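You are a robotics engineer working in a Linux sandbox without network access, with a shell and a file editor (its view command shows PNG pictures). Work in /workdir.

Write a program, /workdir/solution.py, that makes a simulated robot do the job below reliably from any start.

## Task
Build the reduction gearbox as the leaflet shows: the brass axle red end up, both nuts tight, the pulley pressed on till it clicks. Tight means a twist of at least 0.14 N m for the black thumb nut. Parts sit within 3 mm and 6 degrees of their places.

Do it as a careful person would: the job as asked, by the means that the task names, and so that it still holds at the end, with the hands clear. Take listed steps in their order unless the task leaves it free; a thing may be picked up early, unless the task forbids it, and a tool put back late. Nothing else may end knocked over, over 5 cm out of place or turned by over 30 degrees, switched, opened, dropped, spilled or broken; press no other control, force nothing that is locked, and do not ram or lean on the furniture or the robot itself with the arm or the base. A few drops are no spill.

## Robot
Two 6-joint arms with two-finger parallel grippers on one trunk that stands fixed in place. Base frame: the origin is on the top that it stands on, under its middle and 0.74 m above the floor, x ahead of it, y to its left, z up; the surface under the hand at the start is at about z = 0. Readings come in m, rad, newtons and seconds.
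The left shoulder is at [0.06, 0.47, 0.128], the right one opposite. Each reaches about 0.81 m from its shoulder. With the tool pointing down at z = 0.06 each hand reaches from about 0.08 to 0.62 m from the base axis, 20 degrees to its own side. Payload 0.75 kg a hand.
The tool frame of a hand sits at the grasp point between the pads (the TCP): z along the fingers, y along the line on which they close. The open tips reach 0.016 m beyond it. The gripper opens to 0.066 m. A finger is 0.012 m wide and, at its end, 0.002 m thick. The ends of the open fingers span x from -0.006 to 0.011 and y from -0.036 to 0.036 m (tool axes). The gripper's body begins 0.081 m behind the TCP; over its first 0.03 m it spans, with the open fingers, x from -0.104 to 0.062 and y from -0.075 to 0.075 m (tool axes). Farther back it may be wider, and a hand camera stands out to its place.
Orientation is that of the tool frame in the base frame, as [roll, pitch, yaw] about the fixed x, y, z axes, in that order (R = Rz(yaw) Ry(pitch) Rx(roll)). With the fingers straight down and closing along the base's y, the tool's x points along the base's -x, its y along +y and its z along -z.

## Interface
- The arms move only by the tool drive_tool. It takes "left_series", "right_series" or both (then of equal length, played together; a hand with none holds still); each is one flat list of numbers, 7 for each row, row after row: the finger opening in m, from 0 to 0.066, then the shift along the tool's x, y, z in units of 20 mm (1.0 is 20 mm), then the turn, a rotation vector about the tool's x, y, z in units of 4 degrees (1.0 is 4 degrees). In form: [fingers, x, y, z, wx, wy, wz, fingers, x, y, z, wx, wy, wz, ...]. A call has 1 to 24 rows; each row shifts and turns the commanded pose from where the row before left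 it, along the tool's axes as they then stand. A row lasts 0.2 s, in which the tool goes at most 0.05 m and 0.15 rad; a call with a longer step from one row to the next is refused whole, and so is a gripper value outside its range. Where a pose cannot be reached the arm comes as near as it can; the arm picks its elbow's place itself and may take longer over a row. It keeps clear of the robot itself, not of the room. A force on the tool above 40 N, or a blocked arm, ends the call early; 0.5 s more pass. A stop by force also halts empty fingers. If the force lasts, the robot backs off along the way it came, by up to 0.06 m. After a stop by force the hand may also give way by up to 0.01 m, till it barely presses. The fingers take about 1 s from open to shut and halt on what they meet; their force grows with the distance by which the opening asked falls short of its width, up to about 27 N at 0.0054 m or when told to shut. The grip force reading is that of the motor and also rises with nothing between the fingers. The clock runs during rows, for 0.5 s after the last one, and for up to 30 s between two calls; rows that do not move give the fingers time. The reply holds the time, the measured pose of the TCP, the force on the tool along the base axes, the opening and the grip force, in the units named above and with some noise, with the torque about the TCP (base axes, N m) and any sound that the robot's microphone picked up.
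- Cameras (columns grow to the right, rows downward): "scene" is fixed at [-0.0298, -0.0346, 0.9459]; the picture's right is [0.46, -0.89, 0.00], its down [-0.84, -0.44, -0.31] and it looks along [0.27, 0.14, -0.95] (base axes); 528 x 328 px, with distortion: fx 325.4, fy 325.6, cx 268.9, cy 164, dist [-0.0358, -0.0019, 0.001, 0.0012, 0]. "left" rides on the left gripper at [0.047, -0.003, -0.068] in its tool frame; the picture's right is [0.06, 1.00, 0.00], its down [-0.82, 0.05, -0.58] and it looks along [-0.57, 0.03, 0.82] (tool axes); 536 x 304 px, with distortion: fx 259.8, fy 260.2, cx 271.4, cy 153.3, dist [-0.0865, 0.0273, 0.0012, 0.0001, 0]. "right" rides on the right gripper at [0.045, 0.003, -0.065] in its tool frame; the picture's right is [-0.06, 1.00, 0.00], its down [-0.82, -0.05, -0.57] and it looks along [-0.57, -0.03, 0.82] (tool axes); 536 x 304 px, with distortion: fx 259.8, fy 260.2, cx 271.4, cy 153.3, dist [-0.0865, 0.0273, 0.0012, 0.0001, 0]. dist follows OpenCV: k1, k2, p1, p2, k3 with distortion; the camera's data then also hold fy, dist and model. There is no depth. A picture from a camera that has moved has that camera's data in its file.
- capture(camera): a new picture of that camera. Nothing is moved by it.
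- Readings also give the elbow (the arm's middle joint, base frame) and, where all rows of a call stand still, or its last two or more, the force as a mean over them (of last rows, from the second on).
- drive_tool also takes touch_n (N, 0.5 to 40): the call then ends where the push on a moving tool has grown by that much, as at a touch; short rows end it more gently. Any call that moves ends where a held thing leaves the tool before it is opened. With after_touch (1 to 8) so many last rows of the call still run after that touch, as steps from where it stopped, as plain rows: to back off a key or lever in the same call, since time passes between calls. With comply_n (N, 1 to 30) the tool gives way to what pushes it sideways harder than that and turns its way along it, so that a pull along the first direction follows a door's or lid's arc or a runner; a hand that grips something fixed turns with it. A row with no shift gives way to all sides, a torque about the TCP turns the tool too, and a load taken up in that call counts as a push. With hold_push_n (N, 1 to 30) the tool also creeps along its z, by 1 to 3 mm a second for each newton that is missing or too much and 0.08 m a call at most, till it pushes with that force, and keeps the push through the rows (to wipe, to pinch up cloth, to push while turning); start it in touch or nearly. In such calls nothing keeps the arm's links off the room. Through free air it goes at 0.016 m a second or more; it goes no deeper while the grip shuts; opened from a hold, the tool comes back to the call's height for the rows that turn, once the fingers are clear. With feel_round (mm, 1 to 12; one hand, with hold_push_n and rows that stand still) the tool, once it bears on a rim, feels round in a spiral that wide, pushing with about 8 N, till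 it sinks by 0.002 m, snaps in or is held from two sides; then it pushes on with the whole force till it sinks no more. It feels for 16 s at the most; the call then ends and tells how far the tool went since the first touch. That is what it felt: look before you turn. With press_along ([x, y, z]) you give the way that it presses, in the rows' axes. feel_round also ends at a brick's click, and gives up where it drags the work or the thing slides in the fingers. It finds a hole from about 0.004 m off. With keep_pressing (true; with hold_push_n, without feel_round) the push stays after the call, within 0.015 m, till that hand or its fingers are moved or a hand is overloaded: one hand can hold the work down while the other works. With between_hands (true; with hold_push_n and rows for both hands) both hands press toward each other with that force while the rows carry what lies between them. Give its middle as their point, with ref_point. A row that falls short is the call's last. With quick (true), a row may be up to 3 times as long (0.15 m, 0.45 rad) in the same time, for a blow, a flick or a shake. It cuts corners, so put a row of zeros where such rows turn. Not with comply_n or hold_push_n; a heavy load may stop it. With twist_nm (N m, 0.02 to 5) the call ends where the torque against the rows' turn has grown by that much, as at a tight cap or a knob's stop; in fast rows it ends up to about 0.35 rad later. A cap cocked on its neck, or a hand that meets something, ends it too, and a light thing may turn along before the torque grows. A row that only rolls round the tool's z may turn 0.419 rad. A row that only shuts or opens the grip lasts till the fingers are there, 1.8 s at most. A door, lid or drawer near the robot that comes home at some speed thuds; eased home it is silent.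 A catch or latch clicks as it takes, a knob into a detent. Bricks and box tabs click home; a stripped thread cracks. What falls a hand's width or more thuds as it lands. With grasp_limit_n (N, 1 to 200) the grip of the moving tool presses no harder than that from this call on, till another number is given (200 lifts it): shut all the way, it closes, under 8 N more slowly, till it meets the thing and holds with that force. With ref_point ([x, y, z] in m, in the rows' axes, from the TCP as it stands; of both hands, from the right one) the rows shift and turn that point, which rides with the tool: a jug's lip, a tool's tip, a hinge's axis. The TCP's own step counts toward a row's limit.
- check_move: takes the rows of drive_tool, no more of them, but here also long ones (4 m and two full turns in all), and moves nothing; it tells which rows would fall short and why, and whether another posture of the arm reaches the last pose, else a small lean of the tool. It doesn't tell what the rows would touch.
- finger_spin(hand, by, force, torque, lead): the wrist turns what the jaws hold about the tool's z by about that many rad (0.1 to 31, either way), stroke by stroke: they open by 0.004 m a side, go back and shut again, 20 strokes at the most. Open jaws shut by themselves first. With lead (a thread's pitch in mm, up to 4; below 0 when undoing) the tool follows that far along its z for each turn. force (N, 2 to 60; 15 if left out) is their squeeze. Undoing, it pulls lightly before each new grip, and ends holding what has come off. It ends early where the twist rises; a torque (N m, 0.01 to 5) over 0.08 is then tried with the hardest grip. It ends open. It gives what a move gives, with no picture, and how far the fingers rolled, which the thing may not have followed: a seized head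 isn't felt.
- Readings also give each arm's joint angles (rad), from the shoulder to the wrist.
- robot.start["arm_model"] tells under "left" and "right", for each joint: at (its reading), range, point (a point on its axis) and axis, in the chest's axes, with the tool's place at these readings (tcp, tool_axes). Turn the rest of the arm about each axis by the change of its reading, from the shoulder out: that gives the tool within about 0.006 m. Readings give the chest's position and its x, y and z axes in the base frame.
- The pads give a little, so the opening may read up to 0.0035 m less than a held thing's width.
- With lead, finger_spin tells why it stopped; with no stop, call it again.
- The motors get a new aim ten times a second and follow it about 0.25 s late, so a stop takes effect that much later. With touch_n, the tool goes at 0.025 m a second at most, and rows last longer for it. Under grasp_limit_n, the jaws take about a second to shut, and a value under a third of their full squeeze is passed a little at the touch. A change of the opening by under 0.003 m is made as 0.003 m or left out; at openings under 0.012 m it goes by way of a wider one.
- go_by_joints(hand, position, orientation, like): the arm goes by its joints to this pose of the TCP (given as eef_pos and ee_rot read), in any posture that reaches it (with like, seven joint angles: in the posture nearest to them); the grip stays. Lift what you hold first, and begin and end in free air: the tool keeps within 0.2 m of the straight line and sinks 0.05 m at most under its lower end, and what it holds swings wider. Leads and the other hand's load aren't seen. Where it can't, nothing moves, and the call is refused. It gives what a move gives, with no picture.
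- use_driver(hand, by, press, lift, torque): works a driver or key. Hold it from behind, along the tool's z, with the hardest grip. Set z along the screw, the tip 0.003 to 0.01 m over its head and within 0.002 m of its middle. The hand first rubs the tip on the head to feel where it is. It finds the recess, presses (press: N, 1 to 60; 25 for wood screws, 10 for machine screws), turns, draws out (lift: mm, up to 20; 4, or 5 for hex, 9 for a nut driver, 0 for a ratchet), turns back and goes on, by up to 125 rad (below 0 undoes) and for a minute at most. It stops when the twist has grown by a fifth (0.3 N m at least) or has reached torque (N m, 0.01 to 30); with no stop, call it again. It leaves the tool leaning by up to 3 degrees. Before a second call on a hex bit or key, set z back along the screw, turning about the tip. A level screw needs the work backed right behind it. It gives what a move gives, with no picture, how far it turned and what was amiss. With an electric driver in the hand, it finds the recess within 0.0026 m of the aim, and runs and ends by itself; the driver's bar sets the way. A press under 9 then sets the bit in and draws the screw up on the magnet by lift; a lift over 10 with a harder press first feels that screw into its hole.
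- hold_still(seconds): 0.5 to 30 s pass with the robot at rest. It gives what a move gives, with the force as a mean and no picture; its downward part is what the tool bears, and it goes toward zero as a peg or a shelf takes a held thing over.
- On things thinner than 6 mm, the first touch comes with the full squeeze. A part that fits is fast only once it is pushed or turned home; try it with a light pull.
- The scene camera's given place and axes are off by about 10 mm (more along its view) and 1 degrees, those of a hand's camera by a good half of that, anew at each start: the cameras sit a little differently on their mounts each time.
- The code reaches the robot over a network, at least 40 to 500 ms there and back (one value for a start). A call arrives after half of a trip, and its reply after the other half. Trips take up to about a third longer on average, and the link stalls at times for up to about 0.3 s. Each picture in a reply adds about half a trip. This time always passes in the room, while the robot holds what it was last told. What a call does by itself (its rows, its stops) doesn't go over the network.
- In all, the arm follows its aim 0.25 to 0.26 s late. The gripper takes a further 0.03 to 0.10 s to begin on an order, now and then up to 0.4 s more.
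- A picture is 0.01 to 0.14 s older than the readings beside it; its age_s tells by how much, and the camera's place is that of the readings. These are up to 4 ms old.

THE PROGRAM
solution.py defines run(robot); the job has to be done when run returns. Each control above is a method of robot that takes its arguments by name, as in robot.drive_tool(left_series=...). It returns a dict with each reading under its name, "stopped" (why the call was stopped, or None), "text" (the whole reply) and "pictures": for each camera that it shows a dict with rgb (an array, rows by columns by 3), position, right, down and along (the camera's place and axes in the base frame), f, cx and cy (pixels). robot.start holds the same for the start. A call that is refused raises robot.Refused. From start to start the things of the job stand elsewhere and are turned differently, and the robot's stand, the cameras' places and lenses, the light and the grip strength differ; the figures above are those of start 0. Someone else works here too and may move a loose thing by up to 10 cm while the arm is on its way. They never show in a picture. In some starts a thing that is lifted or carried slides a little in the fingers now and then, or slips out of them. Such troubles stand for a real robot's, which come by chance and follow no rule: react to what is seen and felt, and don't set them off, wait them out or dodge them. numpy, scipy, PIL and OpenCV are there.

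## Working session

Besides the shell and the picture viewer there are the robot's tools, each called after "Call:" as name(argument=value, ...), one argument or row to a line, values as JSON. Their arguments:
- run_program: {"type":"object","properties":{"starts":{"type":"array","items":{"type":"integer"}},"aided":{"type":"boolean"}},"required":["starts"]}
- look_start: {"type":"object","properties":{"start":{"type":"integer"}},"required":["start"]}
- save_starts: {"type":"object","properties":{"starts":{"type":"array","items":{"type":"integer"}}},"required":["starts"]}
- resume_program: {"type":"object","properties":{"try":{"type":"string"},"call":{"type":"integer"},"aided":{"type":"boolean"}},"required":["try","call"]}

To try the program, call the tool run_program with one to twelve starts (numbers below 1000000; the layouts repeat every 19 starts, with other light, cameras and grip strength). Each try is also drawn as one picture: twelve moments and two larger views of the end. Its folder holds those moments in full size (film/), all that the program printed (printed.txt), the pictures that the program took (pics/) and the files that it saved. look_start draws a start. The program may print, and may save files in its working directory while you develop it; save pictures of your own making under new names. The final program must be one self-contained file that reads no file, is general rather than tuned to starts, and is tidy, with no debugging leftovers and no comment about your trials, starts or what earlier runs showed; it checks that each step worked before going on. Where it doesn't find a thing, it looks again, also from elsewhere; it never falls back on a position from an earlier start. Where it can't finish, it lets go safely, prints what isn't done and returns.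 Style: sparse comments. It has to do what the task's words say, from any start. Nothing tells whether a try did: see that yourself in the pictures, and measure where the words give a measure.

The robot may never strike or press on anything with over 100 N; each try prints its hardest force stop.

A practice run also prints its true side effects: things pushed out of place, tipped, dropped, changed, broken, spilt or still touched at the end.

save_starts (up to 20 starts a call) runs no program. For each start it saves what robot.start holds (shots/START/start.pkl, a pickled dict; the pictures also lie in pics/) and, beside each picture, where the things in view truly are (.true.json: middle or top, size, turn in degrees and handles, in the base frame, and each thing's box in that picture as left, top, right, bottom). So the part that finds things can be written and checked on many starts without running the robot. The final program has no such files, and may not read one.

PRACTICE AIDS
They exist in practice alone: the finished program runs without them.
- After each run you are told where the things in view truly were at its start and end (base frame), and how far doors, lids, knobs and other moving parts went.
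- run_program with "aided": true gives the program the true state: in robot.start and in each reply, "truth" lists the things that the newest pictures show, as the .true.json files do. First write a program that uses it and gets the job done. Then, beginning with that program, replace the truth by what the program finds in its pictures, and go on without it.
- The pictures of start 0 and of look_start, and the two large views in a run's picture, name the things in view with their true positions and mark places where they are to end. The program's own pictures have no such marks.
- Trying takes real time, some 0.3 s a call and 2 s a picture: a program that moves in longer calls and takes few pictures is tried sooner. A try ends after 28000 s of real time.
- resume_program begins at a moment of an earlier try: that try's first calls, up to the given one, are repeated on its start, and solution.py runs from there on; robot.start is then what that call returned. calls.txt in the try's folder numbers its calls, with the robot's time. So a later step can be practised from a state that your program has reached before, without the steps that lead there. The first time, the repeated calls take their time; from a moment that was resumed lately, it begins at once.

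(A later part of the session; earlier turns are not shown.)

```bash
cd /workdir && cat src/d_arm.py src/a_geo.py
```

```text
# ---------------------------------------------------------------- arms

JOINTS = [0, 1, 3, 4, 5, 6]
FINE = [1, 3, 4, 5]
OPEN = 66.


class Arm:
    """One arm. Joint values q are the motors' readings; pose(q) is where the tool truly is."""

    def __init__(self, robot, side):
        self.robot, self.side = robot, side
        start = robot.start
        model = start['arm_model'][side]
        points = np.array(model['point']) * 1000
        self.shoulder = points[1] + np.array(start['chest position']) * 1000
        upper = points[3] - points[1]
        self.upper, self.fore = norm(upper), norm(points[5] - points[3])
        self.hand = norm(np.array(model['tcp']) * 1000 - points[5])
        self.bend = asin(np.cross(model['axis'][1], UP) @ upper / self.upper) - model['at'][1]
        self.mirror = np.sign(model['axis'][0][2])
        self.signs = np.array([self.mirror, 1, 1, self.mirror, 1, self.mirror])
        self.low, self.high = np.array(model['range'])[JOINTS].T
        self.errors, self.offset = np.zeros(len(ERROR_PRIOR)), np.eye(4)
        self.band, self.sag = np.ones(6), np.zeros(6)
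        self.grip, self.heard = OPEN, ''
        self.read(start)
        self.aim = self.q.copy()
        self.told_mount = inv(self.chain(self.q)[0]) @ camera_pose(start['pictures'][side])
        self.mount = self.told_mount

    def chain(self, q):
        """The tool's frame, and each joint's axis and a point on it."""
        R1 = rot(0, 0, q[0])
        elbow = self.shoulder + R1 @ [sin(q[1] + self.bend), 0, cos(q[1] + self.bend)] * self.upper
        R3 = R1 @ rot(0, q[1] + q[2] - pi / 2, 0)
        wrist = elbow + R3[:, 0] * self.fore
        R4 = R3 @ rot(q[3], 0, 0)
        R = R4 @ rot(0, q[4] + pi / 2, 0) @ rot(0, 0, q[5])
        axes = np.array([UP, R1[:, 1], R1[:, 1], R3[:, 0], R4[:, 1], R[:, 2]])
        points = np.array([self.shoulder, self.shoulder, elbow, wrist, wrist, wrist])
        return frame(R, wrist + R[:, 2] * self.hand), axes, points

    def solve(self, T):
        d = T[:3, 3] - T[:3, 2] * self.hand - self.shoulder
        span = min(norm(d), self.upper + self.fore - 0.01)
        inner = acos((self.upper ** 2 + span ** 2 - self.fore ** 2) / (2 * self.upper * span))
        outer = acos((span ** 2 - self.upper ** 2 - self.fore ** 2) / (2 * self.upper * self.fore))
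        q = [atan2(d[1], d[0]), atan2(hypot(d[0], d[1]), d[2]) - inner - self.bend, outer + self.bend]
        W = (rot(0, 0, q[0]) @ rot(0, q[1] + q[2] - pi / 2, 0)).T @ T[:3, :3] @ rot(0, -pi / 2, 0)
        return np.array(q + [atan2(W[1, 0], -W[2, 0]), acos(np.clip(W[0, 0], -1, 1)), atan2(W[0, 1], W[0, 2])])

    def jacobian(self, q, point=None):
        T, axes, points = self.chain(q)
        point = T[:3, 3] if point is None else point
        return np.vstack([np.cross(axes, point - points).T, axes.T])

    def load(self, q):
        """The lever, in dm, of the hand's weight about each joint."""
        T, axes, points = self.chain(q)
        return (np.cross(apply(T, HAND_MASS) - points, -UP) * axes).sum(1) / 100

    def error_terms(self, q):
        """How zero offsets, give under the arm's weight and play turn each joint."""
        load = self.load(q)
        return np.hstack([np.eye(6), np.diag(load - [0, 4.5, 2.8, 0, 0, 0])[:, 1:5],
                          np.diag(np.tanh(load * 15))[:, 3:5]])

    def wobble(self, q):
        """Covariance of the hand's twist in the room that no calibration explains."""
        J, A = self.jacobian(q, np.zeros(3)), adjoint(self.chain(q)[0])
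        return J @ np.diag(JOINT_WOBBLE ** 2) @ J.T + A @ spread_of(.25, .25, .25, .05, .05, .05) @ A.T

    def links(self, q):
        return q + self.error_terms(q) @ self.errors

    def pose(self, q=None):
        return self.chain(self.links(self.q if q is None else q))[0] @ self.offset

    def joints(self, T):
        q = self.solve(T @ inv(self.offset))
        return q - self.error_terms(q - self.errors[:6]) @ self.errors

    def read(self, reply):
        side = self.side
        self.reply = reply
        q = np.array(reply[side + '_joint angles'])[JOINTS] * self.signs
        J, miss = self.jacobian(q)[:3], np.array(reply[side + '_eef_pos']) * 1000 - self.chain(q)[0][:3, 3]
        self.q = q + J.T @ np.linalg.solve(J @ J.T + np.eye(3) * 150 ** 2, miss)
        self.gap = reply[side + '_finger_gap'] * 1000
        self.heard += reply.get('heard', '')
        self.force = np.array(reply.get(side + '_mean force', reply[side + '_wrist_force']))

    def rows(self, aims):
        series, last = [], self.chain(self.aim)[0]
        for aim in aims:
            T = self.chain(aim)[0]
            step = untwist(inv(last) @ T)
            series += [self.grip / 1000, *(step[:3] / 20), *(step[3:] / radians(4))]
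            last = T
        return {self.side + '_series': [float(value) for value in series]}

    def send(self, aims, **options):
        """Plays a list of joint aims, one row each, and tells whether it got to the end."""
        for first in range(0, len(aims), 24):
            batch = aims[first:first + 24]
            self.read(self.robot.drive_tool(**self.rows(batch), **options))
            stopped, short = self.reply['stopped'] or '', 'out of reach' in self.reply['text']
            self.aim = self.q.copy() if stopped or short else batch[-1]
            if 'left the tool' in stopped:
                raise Trouble('the part slipped out of the fingers')
            if short:
                raise Trouble(f'the {self.side} hand fell short of its aim')
            if stopped:
                return False
        return True

    def cramped(self, T):
        """Whether the hand is so near the robot's body that the robot may not take it there."""
        return norm(apply(T, [0, 0, -90]) - [*self.shoulder[:2], 100]) < 200 or norm(T[:2, 3]) < 125

    def admits(self, T, spare):
        """Asks the robot whether the hand can come down to T, with some room to spare."""
        body = min(self.shoulder[:2], np.zeros(2), key=lambda centre: norm(centre - T[:2, 3])) - T[:2, 3]
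        T = shift(*body * spare / norm(body), 0) @ T
        start, end = (frame(M[:3, :3], (*M[:2, 3], 200)) for M in (self.pose(), T))
        path = [self.joints(start), *self.line(end, 40, self.joints(start))[::-6][::-1], self.joints(T)]
        return 'fall short' not in self.robot.check_move(**self.rows(path))['text']

    def squeeze(self, T):
        """The cost of a pose's nearness to the robot's body."""
        for spare, cost in ((0, np.inf), (4, 4), (8, 1.5)):
            if self.cramped(T) and not self.admits(T, spare):
                return cost
        return 0

    def lead(self, q, way):
        """The aim that brings the joints to q against their sag and friction, when they come that way."""
        load = abs(self.load(q))
        sag = SAG + SAG_BY_LOAD * load + self.sag
        return q - sag + way * self.band * (FRICTION + FRICTION_BY_LOAD * load)

    def ways(self, path):
        """For each point of a joint path, the way that each joint last went; 0 for one that has stayed."""
        last, way = self.q, np.zeros(6)
        for q in path:
            moves = abs(q - last) > LEAST_MOVE
            way, last = np.where(moves, np.sign(q - last), way), np.where(moves, q, last)
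            yield way

    def track(self, path, learn=True):
        """Follows a joint path. Each aim leads its joint by the friction, and at the end lets off."""
        ways = list(self.ways(path))
        aims = list(map(self.lead, path, ways))
        waits = 2 if len(path) > 1 and abs(path[-1] - path[-2]).max() > 0.02 else 1
        done = self.send(self.spaced(aims + aims[-1:] * waits + [self.lead(path[-1], 0)]))
        if done and learn:
            miss = np.clip(self.q - path[-1], -0.008, 0.008) * abs(ways[-1])
            self.sag += 0.5 * miss
            self.band = np.clip(self.band - 0.15 * miss * ways[-1] / (FRICTION + 3 * FRICTION_BY_LOAD), 0.4, 2)
        return done

    def nudged(self, q, T, point):
        """Joint values near q that put a point of the tool where T has it, by the shoulder's pitch and the wrist."""
        q = q.copy()
        for _ in range(3):
            P = self.pose(q)
            miss = np.r_[apply(T, point) - apply(P, point), rotvec(T[:3, :3] @ P[:3, :3].T)[2]]
            q[FINE] += np.linalg.solve(self.jacobian(q, apply(P, point))[np.ix_([0, 1, 2, 5], FINE)], miss)
        return q

    def finely(self, T, point, tilt=1.):
        """Joint values for a small move. The base and the elbow stick and jerk, so they stay up to that tilt."""
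        q = self.nudged(self.q, T, point)
        return q if norm(untwist(inv(T) @ self.pose(q))[3:]) < radians(tilt) else self.joints(T)

    def press(self, poses, point, force):
        """Leads the tool through poses that lie close together, while a point of it bears down with a force."""
        path = [self.finely(poses[0], point, 1.8)]
        for T in poses[1:]:
            path.append(self.nudged(path[-1], T, point))
        give = -self.jacobian(path[0], apply(poses[0], point))[2] * force / STIFFNESS
        aims = [self.lead(q, np.r_[way[0], np.sign(give[1]), way[2:]]) + give for q, way in zip(path, self.ways(path))]
        return self.send(self.spaced(aims + aims[-1:] * 2))

    def ease(self):
        """Stops pressing, and stays."""
        self.send(self.spaced([self.lead(self.q, 0)]))

    def spaced(self, aims):
        out, last = [], self.aim
        for aim in aims:
            step = untwist(inv(self.chain(last)[0]) @ self.chain(aim)[0])
            n = int(max(norm(step[:3]) / 42, norm(step[3:]) / 0.135, abs(aim - last).max() / 0.2)) + 1
            out += [last + (aim - last) * (i + 1) / n for i in range(n)]
            last = aim
        return out

    def line(self, T, step, start=None, bow=0.):
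        """Joint path on which the tool turns evenly and goes straight, or in a bow away from the robot."""
        q0, q1 = self.q if start is None else start, self.joints(T)
        A, B = self.chain(q0)[0], self.chain(q1)[0]
        spin = q1[5] - q0[5]
        n = int(max((norm(B[:3, 3] - A[:3, 3]) + bow) / step, abs(q1 - q0).max() / 0.13)) + 1
        path = []
        for t in np.arange(1, n + 1) / n:
            z = A[:3, 2] * (1 - t) + B[:3, 2] * t
            z /= norm(z)
            y = np.cross(z, [1, 0, 0])
            y /= norm(y)
            place = A[:3, 3] * (1 - t) + B[:3, 3] * t + bow * sin(pi * t) * np.array([1, 0, 0.3])
            q = self.solve(frame(np.c_[np.cross(y, z), y, z], place))
            path.append(np.r_[q[:5], q0[5] + spin * t])
        return path

    def go(self, T, step=30., learn=True):
        return self.track(self.line(T, step), learn)

    def look(self):
        return View(self.robot.capture(camera=self.side)['pictures'][self.side], self)

    def polar(self, radius, inward, lean, height):
        yaw = -radians(inward) * np.sign(self.shoulder[1])
        return frame(tool_down(yaw, radians(lean)), (*self.shoulder[:2] + [radius * cos(yaw), radius * sin(yaw)], height))

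    def fingers(self, gap, **options):
        self.grip = gap
        self.send([self.aim], **options)

    def roll(self, angle, pace=0.4, **options):
        """Turns the last joint alone, by pace in each row."""
        n = int(abs(angle) / pace) + 1
        return self.send([self.aim + np.eye(6)[5] * angle * (i + 1) / n for i in range(n)], **options)

    def sync(self):
        """Gives the arm an absolute aim at the place where it stands."""
        aim = self.lead(self.q, 0)
        T = self.chain(aim)[0]
        with suppress(self.robot.Refused):
            self.read(self.robot.go_by_joints(
                hand=self.side, position=(T[:3, 3] / 1000).tolist(),
                orientation=Rotation.from_matrix(T[:3, :3]).as_euler('xyz').tolist(),
                like=np.insert(aim * self.signs, 2, 0).tolist()))
            self.aim = aim


FRICTION, FRICTION_BY_LOAD = np.array([[4, 2, 3.5, 2.5, 3, 4], [0, 2.6, 2, 0, 0, 0]]) / 1000
SAG, SAG_BY_LOAD = np.array([[0, -4, 0, 0, -1, 0], [0, 5, 3.5, 0, 0, 0]]) / 1000
LEAST_MOVE = np.array([1, 2.5, 1, 1, 1, 1]) / 1000
STIFFNESS = np.array([160, 320, 320, 70, 70, 70]) * 1000.
JOINT_WOBBLE = np.radians([0.07, 0.07, 0.07, 0.2, 0.15, 0.15])
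OFFSET_PRIOR = spread_of(0.6, 0.6, 1.5, 0.25, 0.25, 0.25)
HAND_MASS = np.array([-10., 0., -110.])
ERROR_PRIOR = np.radians([0.7, 0.7, 0.7, 2.5, 2.5, 3., .1, .1, .5, .5, .2, .2])


def camera_pose(picture):
    U, _, V = np.linalg.svd(np.array([picture['right'], picture['down'], picture['along']]).T)
    return frame(U @ V, np.array(picture['position']) * 1000)

"""Builds the reduction gearbox of the leaflet. Lengths are in mm, angles in rad."""
import itertools
from contextlib import suppress
from functools import lru_cache
from math import acos, asin, atan2, cos, hypot, pi, radians, sin
from typing import NamedTuple

import cv2
import numpy as np
from numpy.linalg import norm
from scipy.spatial import ConvexHull
from scipy.spatial.transform import Rotation

UP = np.array([0., 0., 1.])


class Trouble(Exception):
    """Something that did not work, and may be tried again."""


class Impasse(Exception):
    """Something that ends the job."""


# ---------------------------------------------------------------- geometry

def rot(*vector):
    return cv2.Rodrigues(np.array(vector, float))[0]


def rotvec(R):
    return Rotation.from_matrix(R).as_rotvec()


def frame(R=np.eye(3), p=(0, 0, 0)):
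    M = np.eye(4)
    M[:3, :3], M[:3, 3] = R, p
    return M


def shift(*p):
    return frame(p=p)


def flat(x, y, yaw=0., z=0.):
    return frame(rot(0, 0, yaw), (x, y, z))


def inv(M):
    return frame(M[:3, :3].T, -M[:3, :3].T @ M[:3, 3])


def apply(M, points):
    return np.asarray(points, float) @ M[:3, :3].T + M[:3, 3]


def twist(x):
    return frame(rot(*x[3:]), x[:3])


def untwist(M):
    return np.r_[M[:3, 3], rotvec(M[:3, :3])]


def skew(p):
    return np.array([[0, -p[2], p[1]], [p[2], 0, -p[0]], [-p[1], p[0], 0]])


def adjoint(M):
    A = np.zeros((6, 6))
    A[:3, :3] = A[3:, 3:] = M[:3, :3]
    A[:3, 3:] = skew(M[:3, 3]) @ M[:3, :3]
    return A


def wrap(angle, period=2 * pi):
    return (angle + period / 2) % period - period / 2


def heading(M):
    return atan2(M[1, 0] - M[0, 1], M[0, 0] + M[1, 1])


def tool_down(yaw, lean=0.):
    """Fingers down; the hand camera looks toward yaw, and lean swings the tips that way."""
    return rot(0, 0, yaw) @ rot(0, pi - lean, 0)


def grid(*axes):
    return np.stack(np.meshgrid(*axes, indexing='ij'), -1).reshape(-1, len(axes)).astype(float)
```

```bash
cd /workdir && cat dev/log.py dev/ed.py dev/tb.sh; grep -n "bridge\|bed " runs/041_start41/printed.txt | awk -F: '$1>0' | sed -n '/deliver/,$p' | head -0; grep -n "=== plan" runs/041_start41/printed.txt | cut -c1-160
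```

```text
import pickle as _pk, time as _tm, os as _os
np.set_printoptions(suppress=True,linewidth=250,precision=1)
_LOG=[None,0]
def sounds(arm):
    return [l for l in arm.reply['text'].split('\n') if l and not l.startswith(('left','right','chest','clock','stops so'))] or ''
def trace(*a,view=None,fits=()):
    tag=f'[{_LOG[0].n}]' if _LOG[0] else ''
    print(tag,*[f'{x:.2f}' if isinstance(x,(float,np.floating)) else x for x in a],flush=True)
    if view is not None and _LOG[0]:
        im=cv2.resize(view.rgb,None,fx=2,fy=2,interpolation=cv2.INTER_CUBIC) if getattr(view,'im',None) is None else view.im
        for shape,pose,others in fits:
            e=view.outline(shape,pose,others)[0]
            for u in view.project(apply(inv(view.camera)@pose,e[:,:3])): cv2.circle(im,(int((u[0]+.5)*2),int((u[1]+.5)*2)),1,(255,0,255),-1)
        view.im=im; cv2.imwrite(f'v{_LOG[0].n:04d}.jpg',im[:,:,::-1])
class Logged:
    def __init__(self, robot):
        self._r=robot; self.start=robot.start; self.Refused=robot.Refused; self.last_truth=[]
        self._f=open('log.pkl','wb'); self.n=0; self.t0=_tm.time(); _LOG[0]=self
        self._put('start',{},robot.start,0)
    def _put(self,name,k,r,dt):
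        q=dict(r)
        if q.get('pictures'):
            self.last_truth=q.get('truth') or []
            q['pictures']={c:dict(p,rgb=None,png=cv2.imencode('.png',p['rgb'])[1].tobytes()) for c,p in q['pictures'].items()}
        _pk.dump((name,k,q,dt),self._f); self._f.flush()
    def __getattr__(self,name):
        def call(**k):
            if _tm.time()-self.t0>LIMIT: raise SystemExit('dev time limit')
            t=_tm.time(); r=getattr(self._r,name)(**k); self.n+=1
            self._put(name,k,r,_tm.time()-t); return r
        return call

_NAMES={'gearbox bed':'bed','pinion motor':'motor','short steel axle':'steel axle','long output axle':'brass axle','white nylon gear':'white gear','yellow nylon gear':'yellow gear','green nylon gear':'green gear','black thumb nut':'thumb nut','output pulley':'pulley'}
def true_of(kind,pose):
    c=[t for t in _LOG[0].last_truth if _NAMES.get(t['name'],t['name'])==kind]
    if not c: return None
    t=min(c,key=lambda t:norm(np.array(t['centre'][:2])*1000-pose[:2,3]))
    return f"{[round(1000*v) for v in t['centre'][:2]]} foot {t['foot_top_z'][0]*1000:.0f} tilt {t['tilt']}"
class _P(_pk.Pickler):
    def persistent_id(s,o):
        if isinstance(o,Logged): return ('robot',)
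        if isinstance(o,type) and globals().get(o.__name__) is o and o.__module__==__name__: return ('cls',o.__name__)
        if isinstance(o,View): return ('view',[v is o for v in _JOB[0].views].index(True))
        if isinstance(o,(Shape,Tipped)):
            for k,v in SHAPES.items():
                if v is o: return ('shape',k)
            for k,v in globals().items():
                if v is o: return ('cls',k)
class _U(_pk.Unpickler):
    def persistent_load(s,p): return None if p[0]=='view' else _LOG[0] if p[0]=='robot' else SHAPES[p[1]] if p[0]=='shape' else globals()[p[1]]
def sample(tag,view,kind,pose,others):
    with open('samples.pkl','ab') as f: _pk.dump((_LOG[0].n,tag,kind,pose,[(t.kind,t.pose) for t in others]),f)
def checkpoint(job,tag,**k):
    job.ck=dict(k,tag=tag); _JOB[0]=job
    if not _os.path.exists('views.pkl'):
        _pk.dump([dict(side=v.arm.side,png=cv2.imencode('.png',v.rgb)[1],**{n:getattr(v,n) for n in ('gap','q','focal','centre','lens','size')}) for v in job.views],open('views.pkl','wb'))
    with open(f'ck_{_LOG[0].n:04d}_{tag}.pkl','wb') as f: _P(f).dump(job)
_JOB=[None]
def restore_views(job,folder):
    job.views=[]
    for d in _pk.load(open(folder+'/views.pkl','rb')):
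        v=View.__new__(View); v.__dict__.update(d); v.rgb=cv2.imdecode(d['png'],1); v.arm=[a for a in job.arms if a.side==d['side']][0]; v.prepare(); job.views.append(v)
LIMIT,RESUME=9000,None
def run(robot):
    robot=Logged(robot)
    if RESUME:
        import glob
        robot.n=RESUME[1]
        job=_U(open(sorted(glob.glob(f'/workdir/runs/{RESUME[0]}/ck_{RESUME[1]:04d}_*.pkl'))[-1],'rb')).load()
        restore_views(job,f'/workdir/runs/{RESUME[0]}')
    else:
        job=Job(robot); job.survey()
    try: main(job)
    except (Trouble,Impasse) as e: trace('GAVE UP',e); job.withdraw()
    finally: print(' '*1500)
def main(job):
    job.build(); job.withdraw(); trace('ALL DONE', job.arm.reply['clock'], _tm.time()-_LOG[0].t0)
def sub(f,a,b):
    s=open(f).read(); assert s.count(a)==1,(f,a,s.count(a)); open(f,'w').write(s.replace(a,b))
def between(f,a,b,new):
    s=open(f).read(); assert s.count(a)==1,(f,a,s.count(a)); i=s.index(a); j=s.index(b,i+1); open(f,'w').write(s[:i]+new+s[j:])
G='/workdir/src/g_job.py'
#!/bin/bash
# first troubles of each start of a run
for d in /workdir/runs/$1_start*; do echo "== $(basename $d)"; grep -E "TROUBLE|GAVE UP|ALL DONE|Error|heard: [^s]" $d/printed.txt | cut -c1-${3:-150} | head -${2:-4}; done
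18:[129] === plan Step(kind='motor', x=-55.0, seat=6, low=15.5, mouth=22) motor 0.10 left lean 0.00 [-0.4 -0.2  2.5 -0.   0.8 -0.1]
54:[269] === plan Step(kind='steel axle', x=-25.0, seat=22, low=22, mouth=34) steel axle 0.00 left lean 8.00 [-0.7 -0.3  2.6 -0.1  0.7  0.1]
79:[304] === plan Step(kind='steel axle', x=7.4, seat=22, low=22, mouth=34) steel axle 0.05 left lean 8.00 [-0.8 -0.2  2.5 -0.   0.7 -0. ]
108:[342] === plan Step(kind='brass axle', x=42.2, seat=22, low=22, mouth=34) brass axle 0.04 left lean 8.00 [-0.9 -0.2  2.4 -0.   0.7 -0.1]
136:[381] === plan Step(kind='long collar', x=42.2, seat=34, low=34, mouth=88) long collar 1.15 right lean 0.00 [ 1.2  0.4  1.8 -0.   1.   0.4]
165:[421] === plan Step(kind='short collar', x=7.4, seat=34, low=34, mouth=76) short collar 4.15 right lean -16.00 [ 0.9  0.8  1.1 -0.1  1.  -2.8]
192:[461] === plan Step(kind='white gear', x=-25.0, seat=34, low=34, mouth=76) white gear 0.19 right lean 0.00 [ 1.   0.3  1.9 -0.   0.9  0.1]
222:[503] === plan Step(kind='yellow gear', x=7.4, seat=43, low=43, mouth=76) yellow gear 0.23 left lean 0.00 [-0.7  0.6  1.3 -0.   1.2  0.7]
249:[544] === plan Step(kind='green gear', x=42.2, seat=52, low=52, mouth=88) green gear 0.11 left lean 0.00 [-0.8  0.2  2.  -0.   0.9  0. ]
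280:[587] === plan Step(kind='bridge plate', x=0, seat=67, low=67, mouth=88) bridge plate 3.09 left lean 16.00 [-0.9  0.8  1.1 -0.2  1.1  0.8]
```

```bash
cd /workdir && sed -n 280,335p runs/041_start41/printed.txt | cut -c1-200; ls runs/041_start41/ck_05* runs/041_start41/ck_06*
```

```text
[587] === plan Step(kind='bridge plate', x=0, seat=67, low=67, mouth=88) bridge plate 3.09 left lean 16.00 [-0.9  0.8  1.1 -0.2  1.1  0.8]
[591] sees bridge plate 0.99 0.76 [-0.1 -0.4 -0.4 -0.   0.1 -0. ] in tool [  2.   -0.6 119.6] true [415, 0] foot 12 tilt 0
[593] settled 0 [-0.7 -1.5  1.6] [-0.8  1.2 -1.4]
[594] sees bridge plate 0.94 0.77 [-0.  -0.3 -0.3 -0.   0.1 -0. ] in tool [10.6 -0.6 36.3] true [415, 0] foot 12 tilt 0
[595] settled 0 [-0.2 -1.5  3.1] [-0.9  1.   0.2]
[596] sees bridge plate 0.94 0.78 [-0.1 -0.2 -0.5 -0.   0.  -0. ] in tool [ 7.5 -1.3 25.5] true [415, 0] foot 12 tilt 0
[598] settled 1 [-0.2  0.6 -0.2] [-0.1  0.2  0.3]
[599] sees bridge plate 0.93 0.79 [-0.1 -0.  -0.4 -0.   0.1 -0. ] in tool [ 3.1 -1.  18.1] true [415, 0] foot 12 tilt 0
[600] shut 23.40 32.70 [-0.2 -0.1 -0.2]
[602] held 23.40 0.85 0.77 moved [ 0.2 -0.  -0. ] up [-15.5   0. ] est [411.6   0.2  43.5] true [416, -1] foot 43 tilt 0
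[606] bed 0.73 0.76 [ 0.4 -0.2  1.1 -0.   0.1  0.2] at [170.9  10.5   1.1] true [175, 10] foot 0 tilt 0
[606] === deliver 0.16 67 [-1.4  0.5  1.4  0.2  1.3 -1.8]
[609] held 23.40 0.80 0.77 moved [ 0. -0. -0.] up [-15.5   0.1] est [230.   71.1 108.3] true [235, 71] foot 107 tilt 1
[609] bed 0.75 0.22 [ 0.6 -4.3 -0.3  0.   0.2  2.9] at [172.8   6.6  -0.3] true [175, 10] foot 0 tilt 0
[611] held 23.40 0.86 0.77 moved [ 0.  0. -0.] up [-15.5   0.1] est [118.7 -56.2 109.1] true [124, -57] foot 107 tilt 0
[611] bed 0.41 0.38 [ 0.9  0.3  0.1 -0.  -0.2  0.4] at [173.5   7.2  -0.2] true [175, 10] foot 0 tilt 0
[613] held 23.40 0.86 0.77 moved [-0.  -0.   0.1] up [-15.5   0.1] est [172.5   8.4  90.3] true [177, 8] foot 88 tilt 1
[613] bed 0.07 0.04 [-0.  -0.1  0.  -0.   0.  -0. ] at [173.5   7.1  -0.2] true [175, 10] foot 0 tilt 0
[613] hover [0. 0.] [-0.6  1.8  2.4]
[614] hover [0. 0.] [-0.7 -1.   2.7]
[615] hover [0. 0.] [0.2 0.5 3. ]
[616] hover [0. 0.] [-0.1 -0.   3.2]
[617]   bear 4 0 to 87 [-0.4  0.1 83.8] [-0.6  2.4 -0. ] 
[618]   bear 4 0 to 81.29 [-0.5 -0.1 81.2] [-1.   2.8  4. ] 
[619]   bear 4 0 to 78.74 [-0.7 -0.1 81.1] [-1.   3.6  6.8] 
[620]   bear 5 1 to 78.74 [-1.4 -0.8 75.4] [-0.5  2.2  3.8] 
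[621]   bear 4 0 to 72.94 [-1.6 -1.4 75.4] [-1.6  1.5 12. ] 
[622]   bear 5 1 to 72.94 [-1.5 -1.4 75.4] [-1.6  5.3 11.5] 
[623]   bear 7 1.50 to 72.94 [-1.8 -1.9 75. ] [-1.1  4.8 11.6] 
[624]   bear 9 2 to 72.94 [-1.9 -1.7 74.8] [-1.7  3.  12.8] 
[625]   bear 12 2 to 72.94 [-1.8 -1.6 74.6] [-1.8  5.  14.8] 
[626]   bear 4 0.00 to 72.55 [-1.7 -1.5 74.6] [-1.2  3.1  7. ] 
[633] bed 0.61 0.65 [-1.8  4.2  0.8 -0.1  0.1 -3.4] at [170.3  10.5   0.8] true [175, 10] foot 0 tilt 0
[633] inspect bridge plate 0.32 0.65 [ 0.  -0.1 -1.8] or 0.24 [ 0.1 -0.3 11.6] true [177, 5] foot 66 tilt 22
[636] bed 0.53 0.54 [-0.   0.1  0.9 -0.3  0.1 -0.2] at [170.3  10.5   0.9] true [175, 10] foot 0 tilt 0
[636] inspect bridge plate 0.32 0.73 [0.5 0.1 0.3] or 0.31 [-0.5 -0.6  7.7] true [177, 5] foot 66 tilt 22
[639] bed 0.53 0.56 [ 0.2  0.2 -0.1 -0.1  0.1 -0. ] at [170.4  10.8  -0.1] true [175, 10] foot 0 tilt 0
[639] inspect bridge plate 0.26 0.81 [ 0.3 -0.   1.8] or 0.21 [ 0.5 -0.5  6.6] true [177, 5] foot 66 tilt 22
bridge plate: the bridge plate is not on its place
[639] TROUBLE the bridge plate is not on its place 
[645] search bridge plate [] true [177, 5] foot 66 tilt 22
[648] search bridge plate [] true [177, 5] foot 66 tilt 22
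[651] search bridge plate [] true [177, 5] foot 66 tilt 22
[653] search bridge plate [] true [177, 5] foot 66 tilt 22
[655] search bridge plate [] true [177, 5] foot 66 tilt 22
[657] search bridge plate [] true [177, 5] foot 66 tilt 22
[659] search bridge plate [] true [177, 5] foot 66 tilt 22
[661] search bridge plate [] true [177, 5] foot 66 tilt 22
[663] search bridge plate [] true [177, 5] foot 66 tilt 22
[665] search bridge plate [] true [177, 5] foot 66 tilt 22
[667] search bridge plate [] true [177, 5] foot 66 tilt 22
[669] search bridge plate [] true [177, 5] foot 66 tilt 22
[671] search bridge plate [] true [177, 5] foot 66 tilt 22
[673] search bridge plate [] true [177, 5] foot 66 tilt 22
[675] search bridge plate [] true [177, 5] foot 66 tilt 22
[677] search bridge plate [] true [177, 5] foot 66 tilt 22
runs/041_start41/ck_0503_step.pkl
runs/041_start41/ck_0544_step.pkl
runs/041_start41/ck_0587_step.pkl
runs/041_start41/ck_0639_step.pkl
runs/041_start41/ck_0643_recovered.pkl
```

```bash
cd /workdir && for d in runs/03[4-9]_start* runs/04*_start*; do awk '/=== plan Step\(kind=.bridge/{b=1} /=== plan Step\(kind=.thumb/{b=0} b&&/=== deliver/{c=2;next} b&&c>0&&/\] bed /{printf "%s ", substr($0,index($0,"bed"),56); c--; if(c==0) print ""}' $d/printed.txt | sed "s|^|$(basename $d) |" | cut -c1-170; done
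```

```text
034_start29 bed 0.62 0.46 [-0.1  0.5 -0.3  0.1  0.1 -0. ] at [258.9  bed 0.65 0.22 [ 0.5 -0.5 -0.3  0.  -0.1  0. ] at [259.4  
041_start40 bed 0.75 0.29 [ 0.1 -0.6  1.4  0.1 -0.3  1.2] at [280.5  bed 0.61 0.46 [-1.7  1.4 -0.6  0.5  0.5 -0.8] at [281.7  
041_start41 bed 0.75 0.22 [ 0.6 -4.3 -0.3  0.   0.2  2.9] at [172.8  bed 0.41 0.38 [ 0.9  0.3  0.1 -0.  -0.2  0.4] at [173.5  
041_start42 bed 0.78 0.39 [-0.3 -0.3 -0.1 -0.1 -0.  -0.1] at [276.2  bed 0.70 0.28 [ 0.1 -0.1  0.   0.  -0.   0. ] at [276.   
041_start43 bed 0.60 0.32 [-0.5  0.2  0.   0.  -0.1 -0. ] at [200.2  bed 0.72 0.26 [ 0.1 -0.2 -0.  -0.  -0.1  0. ] at [200.   
041_start44 bed 0.74 0.39 [0.9 0.5 1.3 0.  0.2 0.1] at [158.5 133.   bed 0.73 0.18 [-0.4 -0.3  0.1  0.   0.1 -0. ] at [159.   
041_start45 bed 0.58 0.25 [ 0.5  0.3  0.4  0.1 -0.2 -0.1] at [292.5  bed 0.75 0.34 [-0.3 -0.6 -0.8 -0.1  0.1  0.2] at [291.9  
041_start46 bed 0.81 0.18 [ 1.  -0.1  0.   0.2 -0.  -0.3] at [421.2  bed 0.62 0.37 [-0.7  0.9  0.5  0.1  0.   0.3] at [422.3  
041_start47 bed 0.76 0.19 [ 0.4  0.8 -1.   0.2  0.1 -0.3] at [196.   bed 0.60 0.48 [-1.6  0.6 -0.1  0.   0.1  0.3] at [196.   
```

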